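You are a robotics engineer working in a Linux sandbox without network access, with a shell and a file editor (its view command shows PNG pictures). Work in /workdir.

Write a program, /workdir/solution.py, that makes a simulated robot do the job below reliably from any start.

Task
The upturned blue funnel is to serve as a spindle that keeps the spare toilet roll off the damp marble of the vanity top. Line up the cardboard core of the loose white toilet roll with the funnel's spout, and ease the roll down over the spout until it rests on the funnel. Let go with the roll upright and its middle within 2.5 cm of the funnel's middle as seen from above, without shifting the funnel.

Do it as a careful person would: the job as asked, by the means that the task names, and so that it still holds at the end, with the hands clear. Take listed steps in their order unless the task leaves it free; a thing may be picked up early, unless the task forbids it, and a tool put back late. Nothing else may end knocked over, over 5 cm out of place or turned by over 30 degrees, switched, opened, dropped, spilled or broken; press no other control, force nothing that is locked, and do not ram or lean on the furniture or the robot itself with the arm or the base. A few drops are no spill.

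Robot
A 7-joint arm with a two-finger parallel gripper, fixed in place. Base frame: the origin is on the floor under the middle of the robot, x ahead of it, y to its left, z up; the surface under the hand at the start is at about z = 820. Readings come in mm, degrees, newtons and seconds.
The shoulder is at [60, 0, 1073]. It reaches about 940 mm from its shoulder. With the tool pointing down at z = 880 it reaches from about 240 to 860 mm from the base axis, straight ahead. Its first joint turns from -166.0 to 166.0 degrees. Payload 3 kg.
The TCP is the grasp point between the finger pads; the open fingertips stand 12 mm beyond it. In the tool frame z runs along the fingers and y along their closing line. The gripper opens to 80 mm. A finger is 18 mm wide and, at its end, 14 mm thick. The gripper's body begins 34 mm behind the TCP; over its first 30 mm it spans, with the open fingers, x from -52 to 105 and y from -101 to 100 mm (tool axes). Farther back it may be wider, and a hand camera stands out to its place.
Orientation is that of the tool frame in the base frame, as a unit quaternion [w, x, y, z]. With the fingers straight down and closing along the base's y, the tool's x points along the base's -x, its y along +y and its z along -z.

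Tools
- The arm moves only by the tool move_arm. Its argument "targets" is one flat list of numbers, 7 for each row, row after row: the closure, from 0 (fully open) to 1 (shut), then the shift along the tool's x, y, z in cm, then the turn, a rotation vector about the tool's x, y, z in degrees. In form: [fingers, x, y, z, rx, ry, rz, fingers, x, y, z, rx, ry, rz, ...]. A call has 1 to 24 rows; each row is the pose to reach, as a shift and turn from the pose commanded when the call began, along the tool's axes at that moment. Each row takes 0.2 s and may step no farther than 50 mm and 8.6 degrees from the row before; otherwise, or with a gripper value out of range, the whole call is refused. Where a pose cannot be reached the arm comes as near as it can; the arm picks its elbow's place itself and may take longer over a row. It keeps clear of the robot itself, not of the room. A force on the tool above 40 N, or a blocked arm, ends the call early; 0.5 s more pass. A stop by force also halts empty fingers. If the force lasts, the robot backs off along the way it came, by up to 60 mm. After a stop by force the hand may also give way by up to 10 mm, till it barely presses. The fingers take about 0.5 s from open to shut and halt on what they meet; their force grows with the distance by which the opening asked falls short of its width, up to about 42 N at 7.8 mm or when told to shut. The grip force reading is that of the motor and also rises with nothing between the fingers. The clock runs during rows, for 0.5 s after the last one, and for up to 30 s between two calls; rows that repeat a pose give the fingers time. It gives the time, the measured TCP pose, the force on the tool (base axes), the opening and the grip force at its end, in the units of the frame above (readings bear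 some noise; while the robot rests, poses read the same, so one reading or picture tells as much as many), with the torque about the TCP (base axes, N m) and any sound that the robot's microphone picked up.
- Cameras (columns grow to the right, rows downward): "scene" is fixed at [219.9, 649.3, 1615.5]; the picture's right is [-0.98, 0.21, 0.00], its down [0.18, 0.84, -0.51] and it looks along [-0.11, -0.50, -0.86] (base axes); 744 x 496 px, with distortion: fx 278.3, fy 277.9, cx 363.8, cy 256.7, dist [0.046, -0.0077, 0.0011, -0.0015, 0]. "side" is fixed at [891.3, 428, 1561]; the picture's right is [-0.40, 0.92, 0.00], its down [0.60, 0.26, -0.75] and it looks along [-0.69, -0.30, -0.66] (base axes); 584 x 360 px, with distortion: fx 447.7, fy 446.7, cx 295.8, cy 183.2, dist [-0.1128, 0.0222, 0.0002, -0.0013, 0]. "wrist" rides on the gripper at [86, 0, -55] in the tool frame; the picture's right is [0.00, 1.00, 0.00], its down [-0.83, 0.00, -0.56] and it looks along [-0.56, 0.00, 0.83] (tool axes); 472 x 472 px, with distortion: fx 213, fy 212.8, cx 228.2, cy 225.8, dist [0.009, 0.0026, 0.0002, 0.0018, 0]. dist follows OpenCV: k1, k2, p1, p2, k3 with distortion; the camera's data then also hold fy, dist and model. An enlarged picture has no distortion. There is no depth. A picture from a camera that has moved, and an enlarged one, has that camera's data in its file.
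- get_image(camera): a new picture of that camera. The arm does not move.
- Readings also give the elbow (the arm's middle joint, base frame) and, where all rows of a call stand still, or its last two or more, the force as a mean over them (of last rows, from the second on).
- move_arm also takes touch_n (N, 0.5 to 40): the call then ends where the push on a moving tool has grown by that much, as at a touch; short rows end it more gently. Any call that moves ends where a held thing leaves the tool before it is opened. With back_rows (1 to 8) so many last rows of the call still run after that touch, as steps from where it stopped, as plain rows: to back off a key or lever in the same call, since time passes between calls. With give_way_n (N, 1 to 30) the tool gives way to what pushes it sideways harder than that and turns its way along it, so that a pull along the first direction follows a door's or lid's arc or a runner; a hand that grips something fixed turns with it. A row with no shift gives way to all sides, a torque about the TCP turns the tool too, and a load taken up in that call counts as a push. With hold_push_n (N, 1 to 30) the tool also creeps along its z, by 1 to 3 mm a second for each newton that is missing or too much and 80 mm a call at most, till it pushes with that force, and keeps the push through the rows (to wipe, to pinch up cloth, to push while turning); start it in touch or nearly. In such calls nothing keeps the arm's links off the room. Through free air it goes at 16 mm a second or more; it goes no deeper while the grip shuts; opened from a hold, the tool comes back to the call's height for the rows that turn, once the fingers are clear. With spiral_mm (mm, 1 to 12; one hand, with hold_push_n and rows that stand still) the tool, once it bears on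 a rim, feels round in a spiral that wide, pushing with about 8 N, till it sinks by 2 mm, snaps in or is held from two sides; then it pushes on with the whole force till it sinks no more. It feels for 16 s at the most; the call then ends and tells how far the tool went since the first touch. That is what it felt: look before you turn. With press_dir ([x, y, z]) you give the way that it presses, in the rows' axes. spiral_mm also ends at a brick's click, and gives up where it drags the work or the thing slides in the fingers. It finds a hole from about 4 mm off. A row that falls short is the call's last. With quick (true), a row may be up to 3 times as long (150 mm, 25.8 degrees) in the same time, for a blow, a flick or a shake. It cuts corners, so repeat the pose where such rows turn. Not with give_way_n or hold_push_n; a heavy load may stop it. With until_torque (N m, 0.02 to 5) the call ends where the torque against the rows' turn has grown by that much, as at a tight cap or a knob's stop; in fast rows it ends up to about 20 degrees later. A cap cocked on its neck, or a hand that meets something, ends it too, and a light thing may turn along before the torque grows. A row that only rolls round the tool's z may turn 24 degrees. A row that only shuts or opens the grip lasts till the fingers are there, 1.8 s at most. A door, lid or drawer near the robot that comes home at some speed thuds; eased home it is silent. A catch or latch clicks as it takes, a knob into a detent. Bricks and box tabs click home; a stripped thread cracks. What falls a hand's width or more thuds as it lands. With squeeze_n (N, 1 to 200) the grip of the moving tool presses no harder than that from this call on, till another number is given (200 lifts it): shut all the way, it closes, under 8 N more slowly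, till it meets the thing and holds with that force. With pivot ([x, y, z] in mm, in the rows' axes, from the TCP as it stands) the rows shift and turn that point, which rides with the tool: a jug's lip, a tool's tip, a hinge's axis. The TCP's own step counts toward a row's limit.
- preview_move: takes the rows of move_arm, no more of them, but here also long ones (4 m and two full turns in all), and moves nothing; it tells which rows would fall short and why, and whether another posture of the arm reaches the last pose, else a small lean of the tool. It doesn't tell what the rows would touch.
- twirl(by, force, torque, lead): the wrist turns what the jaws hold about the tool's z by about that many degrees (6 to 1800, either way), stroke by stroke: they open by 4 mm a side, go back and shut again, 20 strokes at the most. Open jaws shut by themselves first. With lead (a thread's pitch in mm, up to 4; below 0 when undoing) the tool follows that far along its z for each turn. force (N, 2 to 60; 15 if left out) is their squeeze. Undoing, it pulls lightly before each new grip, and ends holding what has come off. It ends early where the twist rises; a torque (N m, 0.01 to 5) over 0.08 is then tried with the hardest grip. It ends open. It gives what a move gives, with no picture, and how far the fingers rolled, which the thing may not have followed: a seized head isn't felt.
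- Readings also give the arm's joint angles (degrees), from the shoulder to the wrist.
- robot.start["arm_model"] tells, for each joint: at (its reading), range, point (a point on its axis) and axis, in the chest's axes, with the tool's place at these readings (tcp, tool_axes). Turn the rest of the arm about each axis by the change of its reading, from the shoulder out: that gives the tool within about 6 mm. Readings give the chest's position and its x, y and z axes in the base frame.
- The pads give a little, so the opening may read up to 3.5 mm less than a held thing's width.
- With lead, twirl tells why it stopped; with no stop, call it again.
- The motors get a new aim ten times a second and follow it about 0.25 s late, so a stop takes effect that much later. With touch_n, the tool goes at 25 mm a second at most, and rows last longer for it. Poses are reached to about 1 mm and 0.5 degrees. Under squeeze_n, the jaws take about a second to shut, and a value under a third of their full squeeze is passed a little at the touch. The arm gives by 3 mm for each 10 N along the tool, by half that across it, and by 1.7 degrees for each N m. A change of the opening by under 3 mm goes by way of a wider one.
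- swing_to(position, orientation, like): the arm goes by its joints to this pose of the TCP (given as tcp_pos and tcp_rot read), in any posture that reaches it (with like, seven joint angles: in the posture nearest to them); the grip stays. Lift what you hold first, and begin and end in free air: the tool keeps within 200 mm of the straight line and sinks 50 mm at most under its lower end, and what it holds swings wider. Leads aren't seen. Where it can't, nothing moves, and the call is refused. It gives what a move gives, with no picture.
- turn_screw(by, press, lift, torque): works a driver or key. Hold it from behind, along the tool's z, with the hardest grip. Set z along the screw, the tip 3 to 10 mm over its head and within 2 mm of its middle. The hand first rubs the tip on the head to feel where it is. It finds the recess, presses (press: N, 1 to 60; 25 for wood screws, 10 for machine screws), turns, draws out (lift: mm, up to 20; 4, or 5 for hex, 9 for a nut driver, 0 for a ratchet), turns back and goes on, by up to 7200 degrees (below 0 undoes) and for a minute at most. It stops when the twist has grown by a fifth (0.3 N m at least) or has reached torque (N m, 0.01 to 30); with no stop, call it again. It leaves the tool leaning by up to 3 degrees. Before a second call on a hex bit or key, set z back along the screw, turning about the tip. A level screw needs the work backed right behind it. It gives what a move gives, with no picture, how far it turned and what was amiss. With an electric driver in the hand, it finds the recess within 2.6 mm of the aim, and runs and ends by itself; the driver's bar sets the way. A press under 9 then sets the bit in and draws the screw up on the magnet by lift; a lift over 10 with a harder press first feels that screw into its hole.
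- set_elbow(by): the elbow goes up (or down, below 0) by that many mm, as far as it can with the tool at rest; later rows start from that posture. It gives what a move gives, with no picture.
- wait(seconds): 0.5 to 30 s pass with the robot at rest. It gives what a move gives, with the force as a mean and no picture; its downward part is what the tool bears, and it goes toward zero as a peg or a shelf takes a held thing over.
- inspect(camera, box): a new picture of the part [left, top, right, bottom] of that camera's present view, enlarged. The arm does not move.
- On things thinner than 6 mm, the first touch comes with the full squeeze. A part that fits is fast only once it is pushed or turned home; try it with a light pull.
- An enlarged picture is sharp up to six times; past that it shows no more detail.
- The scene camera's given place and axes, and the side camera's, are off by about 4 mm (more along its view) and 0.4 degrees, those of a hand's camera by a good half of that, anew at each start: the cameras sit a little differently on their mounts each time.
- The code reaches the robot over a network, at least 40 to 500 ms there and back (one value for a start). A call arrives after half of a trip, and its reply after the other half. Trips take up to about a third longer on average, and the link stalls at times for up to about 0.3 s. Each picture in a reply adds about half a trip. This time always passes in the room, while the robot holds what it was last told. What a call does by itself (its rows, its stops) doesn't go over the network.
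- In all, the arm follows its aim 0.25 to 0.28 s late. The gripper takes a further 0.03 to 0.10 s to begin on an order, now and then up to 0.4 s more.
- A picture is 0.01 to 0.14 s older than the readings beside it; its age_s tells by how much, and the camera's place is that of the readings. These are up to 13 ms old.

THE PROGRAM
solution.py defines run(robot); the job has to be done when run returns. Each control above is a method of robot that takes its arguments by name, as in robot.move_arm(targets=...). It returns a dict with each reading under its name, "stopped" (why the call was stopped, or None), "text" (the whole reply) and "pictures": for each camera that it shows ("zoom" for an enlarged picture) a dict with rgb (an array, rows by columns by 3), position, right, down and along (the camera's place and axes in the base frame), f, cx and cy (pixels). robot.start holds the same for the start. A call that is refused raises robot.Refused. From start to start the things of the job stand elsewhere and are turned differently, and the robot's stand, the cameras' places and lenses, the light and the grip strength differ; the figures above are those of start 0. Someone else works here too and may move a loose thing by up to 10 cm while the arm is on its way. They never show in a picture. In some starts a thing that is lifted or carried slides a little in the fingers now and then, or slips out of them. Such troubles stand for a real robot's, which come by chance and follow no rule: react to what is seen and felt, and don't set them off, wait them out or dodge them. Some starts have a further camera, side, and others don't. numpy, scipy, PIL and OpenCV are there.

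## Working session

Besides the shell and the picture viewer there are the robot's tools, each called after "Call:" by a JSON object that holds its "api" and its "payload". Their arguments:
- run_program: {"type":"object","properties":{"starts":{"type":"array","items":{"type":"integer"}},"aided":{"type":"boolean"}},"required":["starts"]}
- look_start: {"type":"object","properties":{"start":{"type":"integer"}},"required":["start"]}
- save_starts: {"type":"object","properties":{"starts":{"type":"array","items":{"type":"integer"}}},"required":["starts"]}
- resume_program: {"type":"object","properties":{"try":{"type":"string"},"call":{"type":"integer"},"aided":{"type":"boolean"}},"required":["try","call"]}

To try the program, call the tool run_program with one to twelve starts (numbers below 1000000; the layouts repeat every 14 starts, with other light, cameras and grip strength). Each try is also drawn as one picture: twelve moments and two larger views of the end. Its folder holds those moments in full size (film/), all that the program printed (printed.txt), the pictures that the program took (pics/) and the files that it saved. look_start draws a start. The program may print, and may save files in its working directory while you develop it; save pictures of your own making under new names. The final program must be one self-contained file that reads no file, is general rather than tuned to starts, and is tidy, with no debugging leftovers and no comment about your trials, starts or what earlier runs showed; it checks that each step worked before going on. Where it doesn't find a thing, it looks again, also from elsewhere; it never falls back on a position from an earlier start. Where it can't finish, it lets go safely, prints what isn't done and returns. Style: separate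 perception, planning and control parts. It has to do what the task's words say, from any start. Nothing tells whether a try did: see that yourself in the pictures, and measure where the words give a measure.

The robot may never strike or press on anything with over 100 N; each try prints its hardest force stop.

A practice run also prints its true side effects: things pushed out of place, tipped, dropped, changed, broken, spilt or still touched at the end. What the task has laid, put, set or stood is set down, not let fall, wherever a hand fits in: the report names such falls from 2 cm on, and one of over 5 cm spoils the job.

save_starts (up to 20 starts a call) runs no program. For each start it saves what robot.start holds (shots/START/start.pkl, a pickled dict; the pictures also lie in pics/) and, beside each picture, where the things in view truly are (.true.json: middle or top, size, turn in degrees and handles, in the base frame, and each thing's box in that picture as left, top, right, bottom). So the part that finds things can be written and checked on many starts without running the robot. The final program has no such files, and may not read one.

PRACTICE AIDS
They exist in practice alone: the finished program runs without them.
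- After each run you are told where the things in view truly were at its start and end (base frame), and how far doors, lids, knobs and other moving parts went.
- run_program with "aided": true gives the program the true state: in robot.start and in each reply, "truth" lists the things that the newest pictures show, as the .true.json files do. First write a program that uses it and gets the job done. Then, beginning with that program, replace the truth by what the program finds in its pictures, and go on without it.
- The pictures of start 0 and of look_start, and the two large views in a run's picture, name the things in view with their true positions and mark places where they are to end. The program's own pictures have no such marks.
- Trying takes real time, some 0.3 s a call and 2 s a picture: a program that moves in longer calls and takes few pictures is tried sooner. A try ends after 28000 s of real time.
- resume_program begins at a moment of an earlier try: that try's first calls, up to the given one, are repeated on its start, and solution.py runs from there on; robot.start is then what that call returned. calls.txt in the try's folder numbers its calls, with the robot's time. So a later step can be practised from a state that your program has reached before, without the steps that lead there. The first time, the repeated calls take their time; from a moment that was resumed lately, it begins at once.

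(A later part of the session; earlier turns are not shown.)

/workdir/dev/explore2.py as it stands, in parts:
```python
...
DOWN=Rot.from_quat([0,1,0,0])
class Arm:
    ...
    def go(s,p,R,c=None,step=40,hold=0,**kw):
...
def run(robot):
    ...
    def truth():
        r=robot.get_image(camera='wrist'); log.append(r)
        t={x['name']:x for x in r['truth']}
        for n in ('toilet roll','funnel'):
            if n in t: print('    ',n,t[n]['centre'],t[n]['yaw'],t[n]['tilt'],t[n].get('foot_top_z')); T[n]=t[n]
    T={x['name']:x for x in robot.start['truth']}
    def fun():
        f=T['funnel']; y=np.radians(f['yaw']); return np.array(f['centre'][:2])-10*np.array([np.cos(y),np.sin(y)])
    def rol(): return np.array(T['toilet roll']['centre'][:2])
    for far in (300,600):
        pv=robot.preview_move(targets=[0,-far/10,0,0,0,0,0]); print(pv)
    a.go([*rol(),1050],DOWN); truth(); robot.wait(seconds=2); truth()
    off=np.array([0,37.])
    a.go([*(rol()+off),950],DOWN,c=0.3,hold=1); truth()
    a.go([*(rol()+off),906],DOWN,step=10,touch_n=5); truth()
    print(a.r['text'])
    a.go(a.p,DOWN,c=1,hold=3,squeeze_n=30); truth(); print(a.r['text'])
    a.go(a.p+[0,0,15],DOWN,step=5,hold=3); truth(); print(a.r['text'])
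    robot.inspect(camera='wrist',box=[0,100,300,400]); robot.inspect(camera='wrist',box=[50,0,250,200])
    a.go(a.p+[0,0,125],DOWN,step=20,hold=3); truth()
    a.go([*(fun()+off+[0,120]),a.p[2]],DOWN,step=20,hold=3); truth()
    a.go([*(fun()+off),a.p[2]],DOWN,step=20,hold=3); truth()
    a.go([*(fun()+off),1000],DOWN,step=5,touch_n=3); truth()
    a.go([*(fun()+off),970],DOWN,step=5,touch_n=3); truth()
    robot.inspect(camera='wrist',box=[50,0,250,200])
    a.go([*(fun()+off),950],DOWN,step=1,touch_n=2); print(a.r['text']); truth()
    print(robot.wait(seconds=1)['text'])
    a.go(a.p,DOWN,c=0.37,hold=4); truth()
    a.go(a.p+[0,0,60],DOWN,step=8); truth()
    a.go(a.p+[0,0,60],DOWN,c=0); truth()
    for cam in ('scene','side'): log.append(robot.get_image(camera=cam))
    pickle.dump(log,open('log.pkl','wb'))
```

View /workdir/dev/m.png

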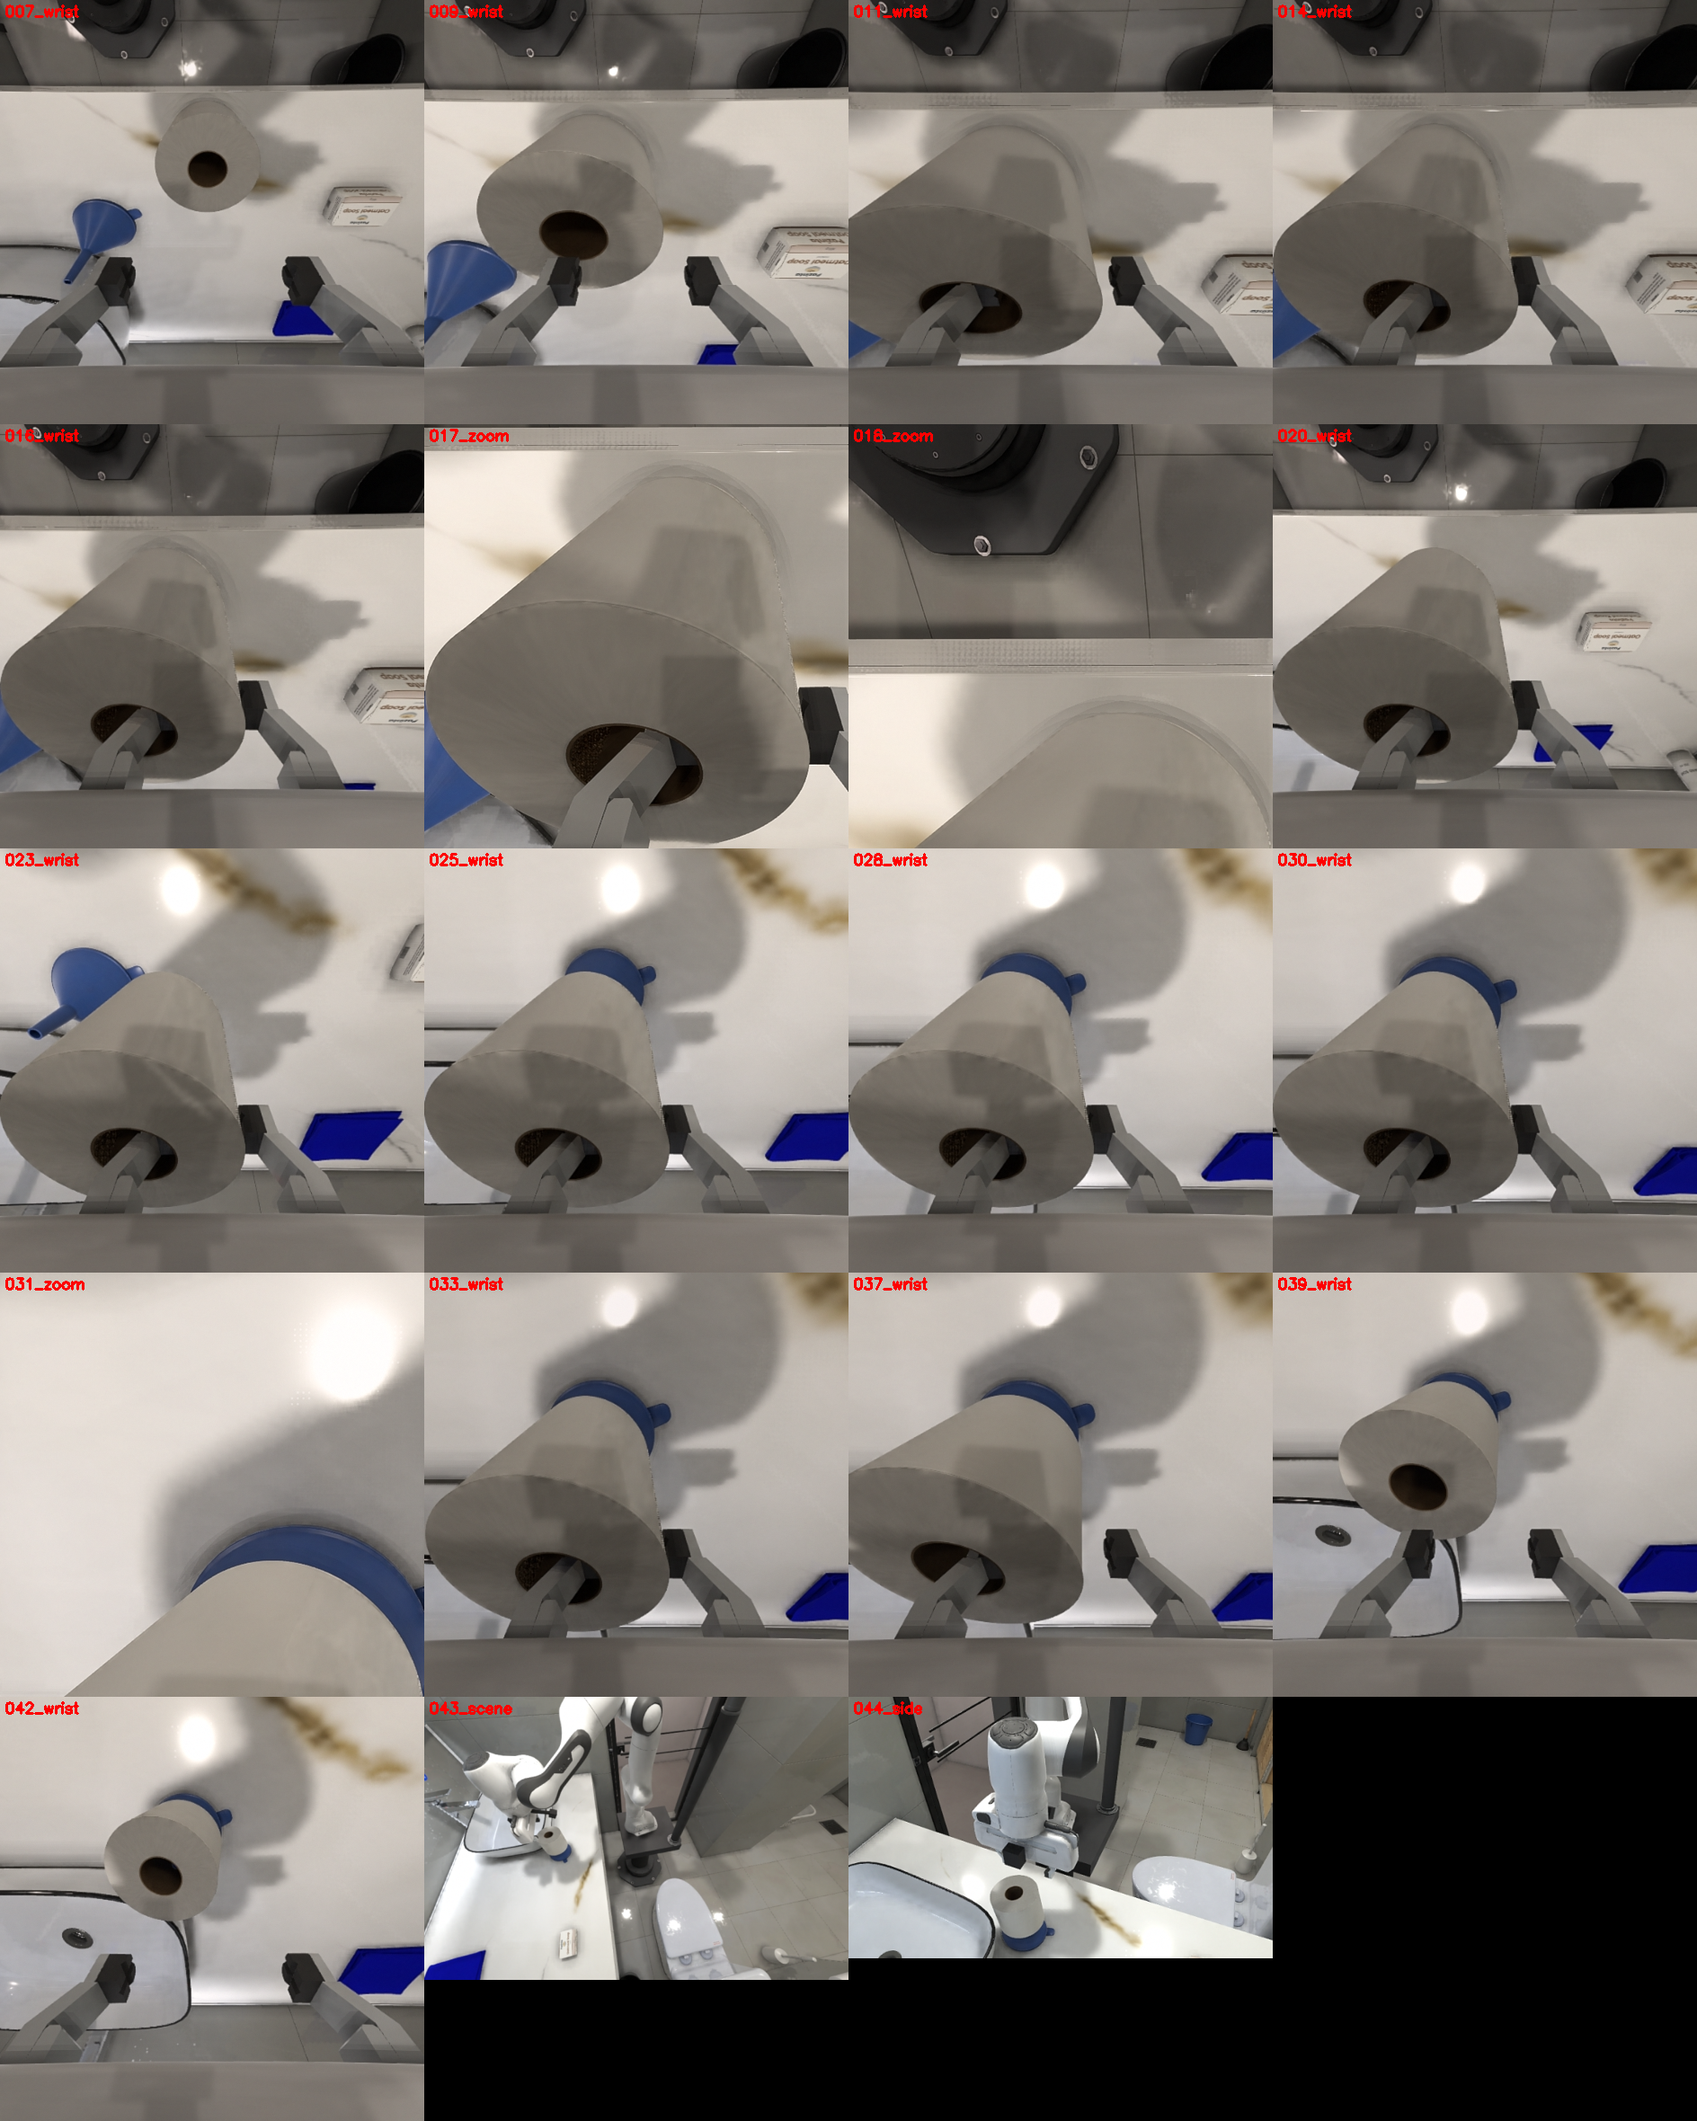

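```bash
cd /workdir; python3 - <<'E'
s=open('dev/explore2.py').read()
head=s[:s.index("    for far in")]
body='''
    a.go([*rol(),1050],DOWN); truth(); robot.wait(seconds=2); truth()
    off=np.array([0,38.])
    a.go([*(rol()+off),950],DOWN,c=0.3,hold=1)
    a.go([*(rol()+off),906],DOWN,step=10,touch_n=5)
    a.go(a.p,DOWN,c=1,hold=3,squeeze_n=30)
    a.go(a.p+[0,0,140],DOWN,step=20,hold=3); truth()
    for yaw in (0,-90,70):
        Rz=Rot.from_euler('z',yaw,degrees=True); R=Rz*DOWN; o=Rz.apply([0,38,0])[:2]
        print('YAW',yaw)
        a.go([*(fun()+o),1046],R,step=20,hold=3); truth()
        xy=fun()+o
        a.go([*xy,990],R,step=8,hold=2); truth()
        for z in (982,978,975,972,970,968,966,964,962,960,958):
            a.go([*xy,z],R,step=1,hold=4); print('    mean',a.r.get('mean force')); truth()
            if a.r['mean force'][2]>4: break
        a.go([*xy,1046],R,step=10); truth()
    pickle.dump(log,open('log.pkl','wb'))
'''
open('solution.py','w').write(head+body)
E
```

```text
(no output)
```

Call:
{"api": "run_program", "payload": {"starts": [0], "aided": true}}

```text
start 0: the program crashed; ended at 78 s after 66 calls; force stops 0; side effects: none; picture: runs/004_start0/film.png
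truly, at the start (base frame, mm): toilet roll middle [365.0, 348.0, 869.0], turned -118.0 degrees; funnel middle [516.0, 163.0, 882.0], turned 111.0 degrees
truly, at the end (base frame, mm): toilet roll middle [373.0, 250.0, 869.0], turned -114.0 degrees; funnel middle [516.0, 163.0, 882.0], turned 111.0 degrees; middle vanity drawer middle [417.0, 360.0, 733.0], slid to 0.0 (shut 0.0, open 300.0)
truly, parts that move: middle vanity drawer slides from 0 (shut) to 300 (open) mm: 0 at the start, 0 to 0 on the way, 0 at the end; right vanity drawer slides from 0 (shut) to 300 (open) mm: 0 at the start, 0 to 0 on the way, 0 at the end
0] 111.0 0 [820.0, 945.0]
go [557.6 153.7 966. ] -> 68.0 [557.9, 154.3, 964.9] [-0.001, 0.706, 0.708, -0.001] None [0.0, -0.5, -0.2] [-0.03, 0.0, -0.01] 0.0 0.1
    mean [-0.36, -0.15, 0.15]
     toilet roll [373.0, 250.0, 869.0] -114.0 0 [820.0, 918.0]
     funnel [516.0, 163.0, 882.0] 111.0 0 [820.0, 945.0]
go [557.6 153.7 964. ] -> 69.8 [557.7, 152.9, 964.2] [-0.001, 0.706, 0.708, -0.001] None [-0.5, 0.3, 0.5] [0.0, 0.03, 0.01] 0.0 0.0
    mean [0.02, -0.1, -0.15]
     toilet roll [373.0, 250.0, 869.0] -114.0 0 [820.0, 918.0]
     funnel [516.0, 163.0, 882.0] 111.0 0 [820.0, 945.0]
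go [557.6 153.7 962. ] -> 71.7 [557.7, 153.1, 961.9] [-0.001, 0.706, 0.708, -0.001] None [-1.1, 0.0, 0.0] [-0.01, 0.01, 0.02] 0.0 0.0
    mean [-0.16, 0.27, 0.09]
     toilet roll [373.0, 250.0, 869.0] -114.0 0 [820.0, 918.0]
     funnel [516.0, 163.0, 882.0] 111.0 0 [820.0, 945.0]
go [557.6 153.7 960. ] -> 73.5 [557.8, 154.4, 959.7] [-0.001, 0.706, 0.708, -0.001] None [1.0, 0.1, 0.3] [0.03, 0.01, -0.01] 0.0 0.1
    mean [0.08, 0.01, -0.1]
     toilet roll [373.0, 250.0, 869.0] -114.0 0 [820.0, 918.0]
     funnel [516.0, 163.0, 882.0] 111.0 0 [820.0, 945.0]
go [557.6 153.7 958. ] -> 75.4 [557.5, 154.0, 958.4] [-0.001, 0.706, 0.708, -0.001] None [0.1, -0.6, -0.4] [-0.04, 0.01, 0.0] 0.0 0.1
    mean [0.02, 0.01, 0.26]
     toilet roll [373.0, 250.0, 869.0] -114.0 0 [820.0, 918.0]
     funnel [516.0, 163.0, 882.0] 111.0 0 [820.0, 945.0]
go [ 557.6  153.7 1046. ] -> 77.9 [557.7, 154.2, 1045.2] [-0.001, 0.706, 0.708, -0.001] None [0.3, 0.4, 0.0] [0.0, 0.02, -0.02] 0.0 0.0
     toilet roll [373.0, 250.0, 869.0] -114.0 0 [820.0, 918.0]
     funnel [516.0, 163.0, 882.0] 111.0 0 [820.0, 945.0]
YAW 70
Traceback (most recent call last):
  File "solution.py", line 42, in run
    a.go([*(fun()+o),1046],R,step=20,hold=3); truth()
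    ~~~~^^^^^^^^^^^^^^^^^^^^^^^^^^^^^^^^^^^^
  File "solution.py", line 16, in go
    s.r=s.robot.move_arm(targets=[float(x) for x in rows],**kw)
        ~~~~~~~~~~~~~~~~^^^^^^^^^^^^^^^^^^^^^^^^^^^^^^^^^^^^^^^
Refused: targets must be a list of 7 to 168 entries
```

```bash
cd /workdir; cat runs/004_start0/printed.txt | cut -c1-200
```

```text
go [ 365.  348. 1050.] -> 3.0 [365.0, 345.9, 1051.0] [0.0, 0.0, 1.0, 0.0] None [-2.1, -0.8, 0.3] [0.02, -0.01, -0.06] 79.9 0.0
     toilet roll [365.0, 348.0, 869.0] -118.0 0 [820.0, 918.0]
     funnel [516.0, 163.0, 882.0] 111.0 0 [820.0, 945.0]
     toilet roll [365.0, 348.0, 869.0] -118.0 0 [820.0, 918.0]
     funnel [516.0, 163.0, 882.0] 111.0 0 [820.0, 945.0]
go [365. 386. 950.] -> 7.0 [364.2, 384.7, 950.4] [0.0, 0.0, 1.0, -0.001] None [0.3, -0.8, -0.2] [-0.01, 0.02, 0.01] 56.1 0.0
go [365. 386. 906.] -> 9.4 [364.8, 385.6, 905.4] [0.0, 0.0, 1.0, 0.0] None [-0.3, 0.5, 0.7] [-0.04, 0.0, 0.0] 56.1 0.0
go [365. 386. 906.] -> 12.3 [364.6, 385.2, 905.3] [0.0, 0.0, 1.0, 0.0] None [-1.1, 1.0, -0.1] [0.02, -0.03, -0.01] 0.0 0.0
go [ 365.  386. 1046.] -> 15.7 [365.7, 385.9, 1046.1] [0.0, 0.0, 1.0, 0.0] None [-0.6, -0.3, -0.6] [0.04, 0.02, 0.03] 0.0 0.0
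     toilet roll [373.0, 250.0, 869.0] -114.0 0 [820.0, 918.0]
     funnel [516.0, 163.0, 882.0] 111.0 0 [820.0, 945.0]
YAW 0
go [ 519.6  191.7 1046. ] -> 19.6 [519.5, 190.1, 1045.1] [0.0, 0.0, 1.0, 0.0] None [-0.4, -0.1, 0.7] [-0.04, -0.03, 0.03] 0.0 0.1
     toilet roll [373.0, 250.0, 869.0] -114.0 0 [820.0, 918.0]
     funnel [516.0, 163.0, 882.0] 111.0 0 [820.0, 945.0]
go [519.6 191.7 990. ] -> 22.0 [519.3, 191.7, 989.6] [0.0, 0.0, 1.0, 0.0] None [-0.3, -0.1, 0.3] [-0.01, 0.01, 0.03] 0.0 0.0
     toilet roll [373.0, 250.0, 869.0] -114.0 0 [820.0, 918.0]
     funnel [516.0, 163.0, 882.0] 111.0 0 [820.0, 945.0]
go [519.6 191.7 982. ] -> 25.1 [518.7, 191.7, 981.7] [0.0, 0.0, 1.0, 0.0] None [-0.6, -0.2, 0.3] [0.0, 0.0, 0.0] 0.0 0.2
    mean [0.04, 0.15, 0.29]
     toilet roll [373.0, 250.0, 869.0] -114.0 0 [820.0, 918.0]
     funnel [516.0, 163.0, 882.0] 111.0 0 [820.0, 945.0]
go [519.6 191.7 978. ] -> 27.3 [520.1, 191.5, 978.2] [0.0, 0.0, 1.0, 0.0] None [0.0, -0.6, 0.7] [0.03, 0.01, -0.04] 0.0 0.0
    mean [-0.15, -0.09, -0.02]
     toilet roll [373.0, 250.0, 869.0] -114.0 0 [820.0, 918.0]
     funnel [516.0, 163.0, 882.0] 111.0 0 [820.0, 945.0]
go [519.6 191.7 975. ] -> 29.4 [519.1, 191.7, 975.3] [0.0, 0.0, 1.0, 0.0] None [0.4, -1.3, 0.4] [0.02, -0.02, 0.01] 0.0 0.1
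    mean [0.17, 0.49, -0.21]
     toilet roll [373.0, 250.0, 869.0] -114.0 0 [820.0, 918.0]
     funnel [516.0, 163.0, 882.0] 111.0 0 [820.0, 945.0]
go [519.6 191.7 972. ] -> 31.4 [519.9, 191.3, 971.9] [0.0, 0.0, 1.0, 0.0] None [-0.7, -0.5, 0.6] [0.05, 0.01, 0.06] 0.0 0.0
    mean [0.1, -0.05, 0.12]
     toilet roll [373.0, 250.0, 869.0] -114.0 0 [820.0, 918.0]
     funnel [516.0, 163.0, 882.0] 111.0 0 [820.0, 945.0]
go [519.6 191.7 970. ] -> 33.3 [519.9, 191.6, 969.8] [0.0, 0.0, 1.0, 0.0] None [0.0, -0.4, 0.5] [0.05, -0.01, 0.03] 0.0 0.0
    mean [0.17, -0.08, -0.09]
     toilet roll [373.0, 250.0, 869.0] -114.0 0 [820.0, 918.0]
     funnel [516.0, 163.0, 882.0] 111.0 0 [820.0, 945.0]
go [519.6 191.7 968. ] -> 35.1 [520.1, 191.5, 967.7] [0.0, 0.0, 1.0, 0.0] None [-0.5, 0.3, -1.4] [0.0, 0.03, 0.03] 0.0 0.0
    mean [0.06, 0.18, 0.03]
     toilet roll [373.0, 250.0, 869.0] -114.0 0 [820.0, 918.0]
     funnel [516.0, 163.0, 882.0] 111.0 0 [820.0, 945.0]
go [519.6 191.7 966. ] -> 37.0 [519.0, 191.6, 965.9] [0.0, 0.0, 1.0, 0.0] None [0.0, -0.4, 0.1] [-0.01, 0.0, 0.03] 0.0 0.1
    mean [-0.08, 0.19, -0.01]
     toilet roll [373.0, 250.0, 869.0] -114.0 0 [820.0, 918.0]
     funnel [516.0, 163.0, 882.0] 111.0 0 [820.0, 945.0]
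go [519.6 191.7 964. ] -> 38.9 [519.8, 191.7, 963.7] [0.0, 0.0, 1.0, 0.0] None [-0.8, 0.9, -0.1] [0.0, 0.03, 0.0] 0.0 0.2
    mean [-0.28, -0.14, 0.14]
     toilet roll [373.0, 250.0, 869.0] -114.0 0 [820.0, 918.0]
     funnel [516.0, 163.0, 882.0] 111.0 0 [820.0, 945.0]
go [519.6 191.7 962. ] -> 40.7 [519.9, 191.7, 962.7] [0.0, 0.0, 1.0, 0.0] None [0.4, -0.4, 0.4] [-0.02, 0.04, 0.03] 0.0 0.0
    mean [0.02, 0.04, -0.35]
     toilet roll [373.0, 250.0, 869.0] -114.0 0 [820.0, 918.0]
     funnel [516.0, 163.0, 882.0] 111.0 0 [820.0, 945.0]
go [519.6 191.7 960. ] -> 42.6 [520.0, 191.8, 959.5] [0.0, 0.0, 1.0, 0.0] None [-0.1, -0.9, -0.6] [-0.02, 0.02, 0.03] 0.0 0.0
    mean [-0.21, 0.07, 0.03]
     toilet roll [373.0, 250.0, 869.0] -114.0 0 [820.0, 918.0]
     funnel [516.0, 163.0, 882.0] 111.0 0 [820.0, 945.0]
go [519.6 191.7 958. ] -> 44.4 [520.1, 191.6, 958.3] [0.0, 0.0, 1.0, 0.0] None [0.3, -0.6, -0.2] [-0.02, 0.01, -0.01] 0.0 0.0
    mean [0.18, 0.15, -0.1]
     toilet roll [373.0, 250.0, 869.0] -114.0 0 [820.0, 918.0]
     funnel [516.0, 163.0, 882.0] 111.0 0 [820.0, 945.0]
go [ 519.6  191.7 1046. ] -> 46.9 [519.4, 192.4, 1045.5] [0.0, 0.0, 1.0, 0.0] None [0.3, -0.9, 0.0] [0.0, 0.0, 0.0] 0.0 0.0
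     toilet roll [373.0, 250.0, 869.0] -114.0 0 [820.0, 918.0]
     funnel [516.0, 163.0, 882.0] 111.0 0 [820.0, 945.0]
YAW -90
go [ 557.6  153.7 1046. ] -> 50.5 [558.1, 153.9, 1045.5] [-0.001, 0.706, 0.708, -0.001] None [0.7, 0.0, 0.2] [0.0, -0.01, 0.01] 0.0 0.1
     toilet roll [373.0, 250.0, 869.0] -114.0 0 [820.0, 918.0]
     funnel [516.0, 163.0, 882.0] 111.0 0 [820.0, 945.0]
go [557.6 153.7 990. ] -> 53.0 [557.4, 153.8, 989.8] [-0.001, 0.706, 0.708, -0.001] None [-0.4, -0.2, -0.2] [0.01, 0.0, 0.0] 0.0 0.0
     toilet roll [373.0, 250.0, 869.0] -114.0 0 [820.0, 918.0]
     funnel [516.0, 163.0, 882.0] 111.0 0 [820.0, 945.0]
go [557.6 153.7 982. ] -> 56.0 [557.6, 153.9, 982.0] [-0.001, 0.706, 0.708, -0.001] None [0.8, -0.5, -0.5] [-0.03, 0.0, -0.03] 0.0 0.0
    mean [0.08, 0.25, -0.28]
     toilet roll [373.0, 250.0, 869.0] -114.0 0 [820.0, 918.0]
     funnel [516.0, 163.0, 882.0] 111.0 0 [820.0, 945.0]
go [557.6 153.7 978. ] -> 58.3 [557.6, 154.1, 977.8] [-0.001, 0.706, 0.708, -0.001] None [0.4, -0.1, 0.5] [0.03, 0.0, 0.0] 0.0 0.1
    mean [-0.17, 0.05, 0.19]
     toilet roll [373.0, 250.0, 869.0] -114.0 0 [820.0, 918.0]
     funnel [516.0, 163.0, 882.0] 111.0 0 [820.0, 945.0]
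go [557.6 153.7 975. ] -> 60.4 [557.3, 152.8, 975.4] [-0.001, 0.706, 0.708, -0.001] None [-0.2, -0.3, -0.1] [-0.01, -0.01, -0.02] 0.0 0.2
    mean [0.18, 0.15, 0.02]
     toilet roll [373.0, 250.0, 869.0] -114.0 0 [820.0, 918.0]
     funnel [516.0, 163.0, 882.0] 111.0 0 [820.0, 945.0]
go [557.6 153.7 972. ] -> 62.4 [557.3, 153.0, 971.8] [-0.001, 0.706, 0.708, -0.001] None [0.2, 0.5, 0.1] [-0.01, 0.02, 0.0] 0.0 0.0
    mean [0.02, -0.13, -0.47]
     toilet roll [373.0, 250.0, 869.0] -114.0 0 [820.0, 918.0]
     funnel [516.0, 163.0, 882.0] 111.0 0 [820.0, 945.0]
go [557.6 153.7 970. ] -> 64.3 [557.7, 153.0, 969.4] [-0.001, 0.706, 0.708, -0.001] None [-0.9, -0.8, 1.1] [-0.03, -0.02, 0.03] 0.0 0.0
    mean [0.03, 0.07, 0.19]
     toilet roll [373.0, 250.0, 869.0] -114.0 0 [820.0, 918.0]
     funnel [516.0, 163.0, 882.0] 111.0 0 [820.0, 945.0]
go [557.6 153.7 968. ] -> 66.1 [557.6, 153.0, 967.4] [-0.001, 0.706, 0.708, -0.001] None [0.2, 0.6, 0.4] [0.02, -0.03, -0.01] 0.0 0.0
    mean [-0.07, 0.0, 0.06]
     toilet roll [373.0, 250.0, 869.0] -114.0 0 [820.0, 918.0]
     funnel [516.0, 163.0, 882.0] 111.0 0 [820.0, 945.0]
go [557.6 153.7 966. ] -> 68.0 [557.9, 154.3, 964.9] [-0.001, 0.706, 0.708, -0.001] None [0.0, -0.5, -0.2] [-0.03, 0.0, -0.01] 0.0 0.1
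    mean [-0.36, -0.15, 0.15]
     toilet roll [373.0, 250.0, 869.0] -114.0 0 [820.0, 918.0]
     funnel [516.0, 163.0, 882.0] 111.0 0 [820.0, 945.0]
go [557.6 153.7 964. ] -> 69.8 [557.7, 152.9, 964.2] [-0.001, 0.706, 0.708, -0.001] None [-0.5, 0.3, 0.5] [0.0, 0.03, 0.01] 0.0 0.0
    mean [0.02, -0.1, -0.15]
     toilet roll [373.0, 250.0, 869.0] -114.0 0 [820.0, 918.0]
     funnel [516.0, 163.0, 882.0] 111.0 0 [820.0, 945.0]
go [557.6 153.7 962. ] -> 71.7 [557.7, 153.1, 961.9] [-0.001, 0.706, 0.708, -0.001] None [-1.1, 0.0, 0.0] [-0.01, 0.01, 0.02] 0.0 0.0
    mean [-0.16, 0.27, 0.09]
     toilet roll [373.0, 250.0, 869.0] -114.0 0 [820.0, 918.0]
     funnel [516.0, 163.0, 882.0] 111.0 0 [820.0, 945.0]
go [557.6 153.7 960. ] -> 73.5 [557.8, 154.4, 959.7] [-0.001, 0.706, 0.708, -0.001] None [1.0, 0.1, 0.3] [0.03, 0.01, -0.01] 0.0 0.1
    mean [0.08, 0.01, -0.1]
     toilet roll [373.0, 250.0, 869.0] -114.0 0 [820.0, 918.0]
     funnel [516.0, 163.0, 882.0] 111.0 0 [820.0, 945.0]
go [557.6 153.7 958. ] -> 75.4 [557.5, 154.0, 958.4] [-0.001, 0.706, 0.708, -0.001] None [0.1, -0.6, -0.4] [-0.04, 0.01, 0.0] 0.0 0.1
    mean [0.02, 0.01, 0.26]
     toilet roll [373.0, 250.0, 869.0] -114.0 0 [820.0, 918.0]
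     funnel [516.0, 163.0, 882.0] 111.0 0 [820.0, 945.0]
go [ 557.6  153.7 1046. ] -> 77.9 [557.7, 154.2, 1045.2] [-0.001, 0.706, 0.708, -0.001] None [0.3, 0.4, 0.0] [0.0, 0.02, -0.02] 0.0 0.0
     toilet roll [373.0, 250.0, 869.0] -114.0 0 [820.0, 918.0]
     funnel [516.0, 163.0, 882.0] 111.0 0 [820.0, 945.0]
YAW 70
Traceback (most recent call last):
  File "solution.py", line 42, in run
    a.go([*(fun()+o),1046],R,step=20,hold=3); truth()
    ~~~~^^^^^^^^^^^^^^^^^^^^^^^^^^^^^^^^^^^^
  File "solution.py", line 16, in go
    s.r=s.robot.move_arm(targets=[float(x) for x in rows],**kw)
        ~~~~~~~~~~~~~~~~^^^^^^^^^^^^^^^^^^^^^^^^^^^^^^^^^^^^^^^
Refused: targets must be a list of 7 to 168 entries
```

```bash
cd /workdir; python3 - <<'E'
s=open('dev/explore2.py').read()
head=s[:s.index("    for far in")]
body='''
    a.go([*rol(),1050],DOWN); truth()
    off=np.array([0,38.])
    for k in range(4):
        p=rol()
        a.go([*(p+off),945],DOWN,c=0.3,hold=4); truth()
        if np.linalg.norm(rol()-p)<2: break
    a.go([*(rol()+off),906],DOWN,step=10,touch_n=5)
    a.go(a.p,DOWN,c=1,hold=3,squeeze_n=30)
    a.go(a.p+[0,0,140],DOWN,step=20,hold=3); truth()
    for yaw in (0,-90,45):
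        Rz=Rot.from_euler('z',yaw,degrees=True); R=Rz*DOWN; o=Rz.apply([0,38,0])[:2]
        print('YAW',yaw)
        for k in range(4):
            p=fun()
            a.go([*(p+o),1046],R,step=20,hold=3); truth()
            if np.linalg.norm(fun()-p)<2: break
        xy=fun()+o
        a.go([*xy,990],R,step=8,hold=2); truth()
        for z in (982,976,972,970,968,966,964,962,960,958):
            a.go([*xy,z],R,step=1,hold=4); print('    mean',a.r.get('mean force')); truth()
            if a.r['mean force'][2]>4: break
        a.go([*xy,1046],R,step=10); truth()
    pickle.dump(log,open('log.pkl','wb'))
'''
open('solution.py','w').write(head+body)
E
```

```text
(no output)
```

Call:
{"api": "run_program", "payload": {"starts": [0], "aided": true}}

```text
start 0: the program ran to its end; ended at 86 s after 68 calls; force stops 0; side effects: toilet roll is still touched; picture: runs/005_start0/film.png
truly, at the start (base frame, mm): toilet roll middle [365.0, 348.0, 869.0], turned -118.0 degrees; funnel middle [516.0, 163.0, 882.0], turned 111.0 degrees
truly, at the end (base frame, mm): toilet roll middle [524.0, 160.0, 1009.0], turned -73.0 degrees; funnel middle [516.0, 174.0, 882.0], turned 112.0 degrees; middle vanity drawer middle [417.0, 360.0, 733.0], slid to 0.0 (shut 0.0, open 300.0)
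truly, parts that move: middle vanity drawer slides from 0 (shut) to 300 (open) mm: 0 at the start, 0 to 0 on the way, 0 at the end; right vanity drawer slides from 0 (shut) to 300 (open) mm: 0 at the start, 0 to 0 on the way, 0 at the end
. ] -> 68.5 [497.7, 188.8, 988.9] [-0.002, -0.384, 0.923, -0.001] None [0.0, 0.2, -0.7] [0.05, 0.02, 0.03] 30.2 22.5
     toilet roll [524.0, 162.0, 952.0] -73.0 0 [902.0, 1001.0]
     funnel [521.0, 170.0, 882.0] 112.0 0 [820.0, 945.0]
go [497.9 187.6 982. ] -> 71.5 [497.7, 187.9, 981.5] [-0.002, -0.384, 0.923, -0.001] None [-0.5, 0.5, -1.9] [0.01, 0.0, -0.01] 30.2 22.7
    mean [0.01, -0.03, -1.21]
     toilet roll [524.0, 161.0, 945.0] -73.0 0 [895.0, 994.0]
     funnel [521.0, 170.0, 882.0] 112.0 0 [820.0, 945.0]
go [497.9 187.6 976. ] -> 74.2 [498.8, 187.7, 976.0] [-0.002, -0.384, 0.923, -0.001] None [-0.3, -0.5, -1.1] [0.03, 0.07, -0.01] 30.2 22.9
    mean [0.26, 0.09, -1.04]
     toilet roll [525.0, 160.0, 939.0] -73.0 0 [889.0, 988.0]
     funnel [521.0, 170.0, 882.0] 112.0 0 [820.0, 945.0]
go [497.9 187.6 972. ] -> 76.4 [498.7, 187.7, 972.7] [-0.002, -0.384, 0.923, -0.001] None [0.2, 0.6, -1.2] [0.02, 0.04, 0.01] 30.2 22.4
    mean [-0.02, 0.25, -1.24]
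     toilet roll [525.0, 161.0, 936.0] -73.0 0 [886.0, 985.0]
     funnel [519.0, 171.0, 882.0] 112.0 0 [820.0, 945.0]
go [497.9 187.6 970. ] -> 78.3 [498.8, 188.5, 970.0] [-0.002, -0.384, 0.923, -0.001] None [0.2, -0.3, -1.5] [0.01, 0.04, -0.02] 30.2 23.5
    mean [0.2, -0.07, -1.26]
     toilet roll [525.0, 162.0, 933.0] -73.0 0 [883.0, 982.0]
     funnel [517.0, 173.0, 882.0] 112.0 0 [820.0, 945.0]
go [497.9 187.6 968. ] -> 80.1 [497.6, 188.0, 968.0] [-0.001, -0.384, 0.923, -0.001] None [0.4, -0.2, -1.5] [-0.03, 0.04, 0.0] 30.2 22.9
    mean [-0.09, 0.08, -1.23]
     toilet roll [524.0, 161.0, 931.0] -73.0 0 [882.0, 980.0]
     funnel [516.0, 173.0, 882.0] 112.0 0 [820.0, 945.0]
go [497.9 187.6 966. ] -> 82.0 [497.6, 187.9, 967.1] [-0.001, -0.384, 0.923, -0.002] None [-0.3, -0.2, 2.2] [-0.08, -0.01, -0.01] 30.1 22.7
    mean [-0.47, 0.21, 2.6]
     toilet roll [524.0, 161.0, 930.0] -72.0 0 [881.0, 980.0]
     funnel [515.0, 174.0, 882.0] 112.0 0 [820.0, 945.0]
go [497.9 187.6 964. ] -> 83.8 [498.5, 188.0, 967.2] [-0.002, -0.384, 0.923, -0.003] None [-2.2, 1.0, 7.7] [-0.07, 0.08, 0.02] 30.1 22.0
    mean [-2.12, 0.44, 6.36]
     toilet roll [525.0, 161.0, 930.0] -73.0 1 [880.0, 980.0]
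     funnel [516.0, 174.0, 882.0] 112.0 0 [820.0, 945.0]
go [ 497.9  187.6 1046. ] -> 86.3 [497.3, 187.8, 1045.7] [-0.002, -0.384, 0.923, -0.001] None [0.1, -0.5, -0.8] [0.02, 0.02, 0.0] 30.4 23.2
     toilet roll [524.0, 160.0, 1009.0] -73.0 0 [959.0, 1058.0]
     funnel [516.0, 174.0, 882.0] 112.0 0 [820.0, 945.0]
```

```bash
cd /workdir; cat runs/005_start0/printed.txt | sed -E 's/^go (\[[^]]*\]) -> ([0-9.]+) (\[[^]]*\]) \[[^]]*\] (.*) \[[^]]*\] \[[^]]*\] ([0-9.]+) .*/\n\2 \3 w\5/; s/\[[0-9.]+, [0-9.]+\]$//; s/toilet //; s/  +/ /g; s/\.0//g' | tr '\n' '|' | sed 's/||/\n/g'
```

```text
|3 [364.6, 346.9, 1050.6] w79.9| roll [365, 348, 869] -118 0 | funnel [516, 163, 882] 111 0 
5 [364.2, 385, 945.4] w55.9| roll [365, 348, 869] -118 0 | funnel [516, 163, 882] 111 0 
7.3 [365.9, 385, 905.2] w55.9
9.4 [365.8, 385.1, 906.4] w30.7
12.8 [366.1, 385.4, 1045.9] w30.6| roll [365, 348, 1009] -118 0 | funnel [516, 163, 882] 111 0 |YAW 0
16.6 [519.5, 190.3, 1044.9] w30.2| roll [519, 153, 1008] -118 0 | funnel [516, 163, 882] 111 0 
19.1 [519.3, 191.7, 989.2] w30.2| roll [519, 154, 952] -118 0 | funnel [516, 163, 882] 111 0 
22.1 [519.5, 192, 981.9] w30.2| mean [-01, 02, -1.39]| roll [519, 154, 945] -118 0 | funnel [516, 163, 882] 111 0 
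24.8 [519.8, 192.2, 976.7] w30.2| mean [07, -0.28, -1.18]| roll [519, 154, 940] -118 0 | funnel [516, 163, 882] 112 0 
27.1 [519.1, 191.1, 971.5] w30.2| mean [-0.11, 06, -0.91]| roll [519, 153, 934] -118 0 | funnel [515, 166, 882] 112 0 
28.9 [519.4, 191.1, 970.2] w30.2| mean [0.15, 0.36, -18]| roll [519, 153, 933] -118 0 | funnel [515, 167, 882] 112 0 
30.8 [519.5, 191.1, 968.3] w30.2| mean [-02, 0.15, -0.92]| roll [519, 153, 931] -118 0 | funnel [515, 168, 882] 112 0 
32.7 [519.8, 190.8, 967.5] w30.2| mean [-03, 0.45, 2.12]| roll [519, 153, 930] -118 0 | funnel [515, 169, 882] 112 0 
34.5 [519.8, 191.1, 967.4] w30.2| mean [0.25, 0.18, 6.8]| roll [519, 154, 930] -118 0 | funnel [515, 169, 882] 112 0 
37 [518.6, 192.3, 1045.9] w30.2| roll [518, 155, 1009] -118 0 | funnel [515, 169, 882] 112 0 |YAW -90
40.6 [556.3, 159.1, 1045.6] w30.2| roll [519, 160, 1009] 152 0 | funnel [515, 169, 882] 112 0 
43.1 [557.1, 160.2, 990.2] w30.2| roll [519, 161, 953] 152 0 | funnel [515, 169, 882] 112 0 
46.1 [556.8, 160, 982.2] w30.2| mean [06, 0.28, -0.99]| roll [519, 161, 945] 152 0 | funnel [515, 169, 882] 112 0 
48.8 [556.7, 160.3, 975.7] w30.2| mean [02, 0.12, -0.93]| roll [519, 161, 939] 152 0 | funnel [515, 169, 882] 112 0 
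51 [557.7, 160.1, 971.5] w30.2| mean [-0.31, 09, -1]| roll [520, 161, 934] 152 0 | funnel [519, 170, 882] 112 0 
52.9 [557.6, 160.2, 969.4] w30.2| mean [-0.17, 04, -15]| roll [520, 161, 932] 152 0 | funnel [520, 170, 882] 112 0 
54.8 [556.6, 160.1, 967.7] w30.2| mean [-09, 0, -0.79]| roll [519, 161, 931] 152 0 | funnel [520, 170, 882] 112 0 
56.6 [556.7, 160.1, 967.3] w30.2| mean [03, -0.31, 2.48]| roll [519, 161, 930] 152 0 | funnel [521, 170, 882] 112 0 
58.5 [556.9, 160, 967.3] w30.2| mean [-0.86, 0.24, 6.78]| roll [519, 161, 930] 152 1 | funnel [521, 170, 882] 112 0 
61 [557.1, 159.8, 1044.7] w30.2| roll [519, 161, 1008] 152 0 | funnel [521, 170, 882] 112 0 |YAW 45
66 [497.7, 187.7, 1045.7] w30.2| roll [524, 160, 1008] -73 0 | funnel [521, 170, 882] 112 0 
68.5 [497.7, 188.8, 988.9] w30.2| roll [524, 162, 952] -73 0 | funnel [521, 170, 882] 112 0 
71.5 [497.7, 187.9, 981.5] w30.2| mean [01, -03, -1.21]| roll [524, 161, 945] -73 0 | funnel [521, 170, 882] 112 0 
74.2 [498.8, 187.7, 976] w30.2| mean [0.26, 09, -14]| roll [525, 160, 939] -73 0 | funnel [521, 170, 882] 112 0 
76.4 [498.7, 187.7, 972.7] w30.2| mean [-02, 0.25, -1.24]| roll [525, 161, 936] -73 0 | funnel [519, 171, 882] 112 0 
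78.3 [498.8, 188.5, 970] w30.2| mean [0.2, -07, -1.26]| roll [525, 162, 933] -73 0 | funnel [517, 173, 882] 112 0 
80.1 [497.6, 188, 968] w30.2| mean [-09, 08, -1.23]| roll [524, 161, 931] -73 0 | funnel [516, 173, 882] 112 0 
82 [497.6, 187.9, 967.1] w30.1| mean [-0.47, 0.21, 2.6]| roll [524, 161, 930] -72 0 | funnel [515, 174, 882] 112 0 
83.8 [498.5, 188, 967.2] w30.1| mean [-2.12, 0.44, 6.36]| roll [525, 161, 930] -73 1 | funnel [516, 174, 882] 112 0 
86.3 [497.3, 187.8, 1045.7] w30.4| roll [524, 160, 1009] -73 0 | funnel [516, 174, 882] 112 0 |
```

```bash
cd /workdir; python3 - <<'E'
s=open('dev/explore2.py').read()
head=s[:s.index("    for far in")]
body='''
    a.go([*rol(),1050],DOWN); truth()
    home=rol()
    for yaw,side in ((0,-1),(-90,1),(-45,-1)):
        Rz=Rot.from_euler('z',yaw,degrees=True); R=Rz*DOWN; o=Rz.apply([0,38*side,0])[:2]
        print('GRASP',yaw,side,o)
        a.go([*(rol()+o),1000],R,c=0.3)
        for k in range(4):
            p=rol()
            a.go([*(p+o),945],R,c=0.3,hold=4); truth()
            if np.linalg.norm(rol()-p)<2: break
        a.go([*(rol()+o),906],R,step=10,touch_n=5)
        a.go(a.p,R,c=1,hold=3,squeeze_n=30)
        a.go(a.p+[0,0,140],R,step=20,hold=3); truth()
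        for k in range(4):
            p=fun()
            a.go([*(p+o),1046],R,step=20,hold=3); truth()
            if np.linalg.norm(fun()-p)<2: break
        xy=fun()+o
        a.go([*xy,990],R,step=8,hold=2); truth()
        for z in (976,972,969,966,964,962,960,958):
            a.go([*xy,z],R,step=1,hold=4); print('    mean',a.r.get('mean force')); truth()
            if a.r['mean force'][2]>2: break
        a.go([*xy,1046],R,step=10); truth()
        a.go([*(home+o),1046],R,step=20)
        a.go([*(home+o),912],R,step=20)
        a.go([*(home+o),900],R,step=2,touch_n=3)
        a.go(a.p,R,c=0.35,hold=4)
        a.go(a.p+[0,0,100],R,step=20); truth()
    pickle.dump(log,open('log.pkl','wb'))
'''
open('solution.py','w').write(head+body)
E
cat > dev/brief.sh <<'E'
cat $1/printed.txt | sed -E 's/^go (\[[^]]*\]) -> ([0-9.]+) (\[[^]]*\]) \[[^]]*\] (.*) \[[^]]*\] \[[^]]*\] ([0-9.]+) .*/\n\2 \3 w\5/; s/\[[0-9.]+, [0-9.]+\]$//; s/toilet //; s/  +/ /g; s/\.0([], ])/\1/g' | tr '\n' '|' | sed 's/||/\n/g'
E
```

```text
(no output)
```

Call:
{"api": "run_program", "payload": {"starts": [0], "aided": true}}

```text
start 0: the program ran to its end; ended at 127 s after 87 calls; force stops 0; side effects: none; picture: runs/006_start0/film.png
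truly, at the start (base frame, mm): toilet roll middle [365.0, 348.0, 869.0], turned -118.0 degrees; funnel middle [516.0, 163.0, 882.0], turned 111.0 degrees
truly, at the end (base frame, mm): toilet roll middle [365.0, 348.0, 869.0], turned -118.0 degrees; funnel middle [517.0, 151.0, 882.0], turned 112.0 degrees; middle vanity drawer middle [417.0, 360.0, 733.0], slid to 0.0 (shut 0.0, open 300.0); soap box middle [470.0, 606.0, 837.0], turned -90.0 degrees
truly, parts that move: middle vanity drawer slides from 0 (shut) to 300 (open) mm: 0 at the start, 0 to 0 on the way, 0 at the end; right vanity drawer slides from 0 (shut) to 300 (open) mm: 0 at the start, 0 to 0 on the way, 0 at the end; tap lever turns from 0 (shut) to 24 (open) degrees: -0 at the start, -0 to -0 on the way, -0 at the end
1, -0.5, -1.2] [-0.07, 0.04, -0.06] 29.1 23.7
     toilet roll [525.0, 145.0, 953.0] -118.0 0 [904.0, 1002.0]
     funnel [523.0, 156.0, 882.0] 112.0 0 [820.0, 945.0]
go [499.9 119.9 976. ] -> 108.4 [500.1, 119.2, 975.8] [0.0, 0.385, 0.923, -0.001] None [0.1, 0.1, -0.5] [-0.04, 0.03, -0.02] 29.1 23.5
    mean [-0.13, -0.03, -1.0]
     toilet roll [526.0, 145.0, 939.0] -118.0 0 [890.0, 988.0]
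     funnel [523.0, 155.0, 882.0] 112.0 0 [820.0, 945.0]
go [499.9 119.9 972. ] -> 110.6 [500.1, 119.3, 971.9] [0.0, 0.384, 0.923, -0.001] None [0.0, 0.0, -1.4] [-0.04, 0.06, 0.0] 29.1 24.1
    mean [0.08, -0.11, -1.08]
     toilet roll [526.0, 145.0, 935.0] -118.0 0 [886.0, 984.0]
     funnel [520.0, 152.0, 882.0] 112.0 0 [820.0, 945.0]
go [499.9 119.9 969. ] -> 112.7 [500.1, 119.4, 969.1] [0.0, 0.384, 0.923, -0.001] None [0.4, 0.5, -1.4] [-0.02, 0.04, 0.04] 29.1 23.8
    mean [-0.09, 0.0, -1.14]
     toilet roll [526.0, 145.0, 932.0] -118.0 0 [883.0, 981.0]
     funnel [519.0, 151.0, 882.0] 112.0 0 [820.0, 945.0]
go [499.9 119.9 966. ] -> 114.8 [499.7, 119.4, 967.3] [0.002, 0.385, 0.923, 0.0] None [-0.2, -0.5, 2.7] [-0.01, -0.06, -0.01] 29.1 23.8
    mean [-0.4, -0.3, 2.78]
     toilet roll [526.0, 145.0, 930.0] -118.0 0 [881.0, 979.0]
     funnel [517.0, 151.0, 882.0] 112.0 0 [820.0, 945.0]
go [ 499.9  119.9 1046. ] -> 117.0 [499.6, 120.3, 1045.8] [0.001, 0.385, 0.923, -0.001] None [-0.3, 0.2, -0.8] [0.0, 0.03, 0.02] 29.1 23.8
     toilet roll [526.0, 146.0, 1009.0] -118.0 0 [959.0, 1058.0]
     funnel [517.0, 151.0, 882.0] 112.0 0 [820.0, 945.0]
go [ 338.1  321.1 1046. ] -> 120.3 [338.4, 320.2, 1046.5] [0.001, 0.385, 0.923, -0.001] None [0.3, 0.2, -1.0] [-0.04, 0.0, 0.0] 29.1 23.6
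go [338.1 321.1 912. ] -> 122.2 [338.5, 321.5, 913.0] [0.001, 0.384, 0.923, 0.0] None [-1.0, 0.2, -0.6] [-0.02, 0.04, 0.0] 29.1 23.6
go [338.1 321.1 900. ] -> 123.8 [338.6, 321.6, 906.0] [0.001, 0.384, 0.923, 0.0] stopped in row 5: the force on the tool changed by as much as was asked; the commanded pose now lies on the row's line, as far along as the tool got [-0.2, 0.1, -0.3] [0.03, 0.04, -0.01] 29.2 23.5
go [338.6 321.6 906. ] -> 125.4 [338.5, 321.6, 906.0] [0.001, 0.385, 0.923, 0.0] None [0.1, 0.3, -0.2] [0.01, -0.03, 0.02] 52.6 0.1
go [ 338.6  321.6 1006. ] -> 126.9 [338.9, 323.0, 1006.9] [0.001, 0.385, 0.923, 0.0] None [-0.3, -0.8, 0.7] [0.01, 0.01, 0.02] 52.6 0.1
     toilet roll [365.0, 348.0, 869.0] -118.0 0 [820.0, 918.0]
     funnel [517.0, 151.0, 882.0] 112.0 0 [820.0, 945.0]
```

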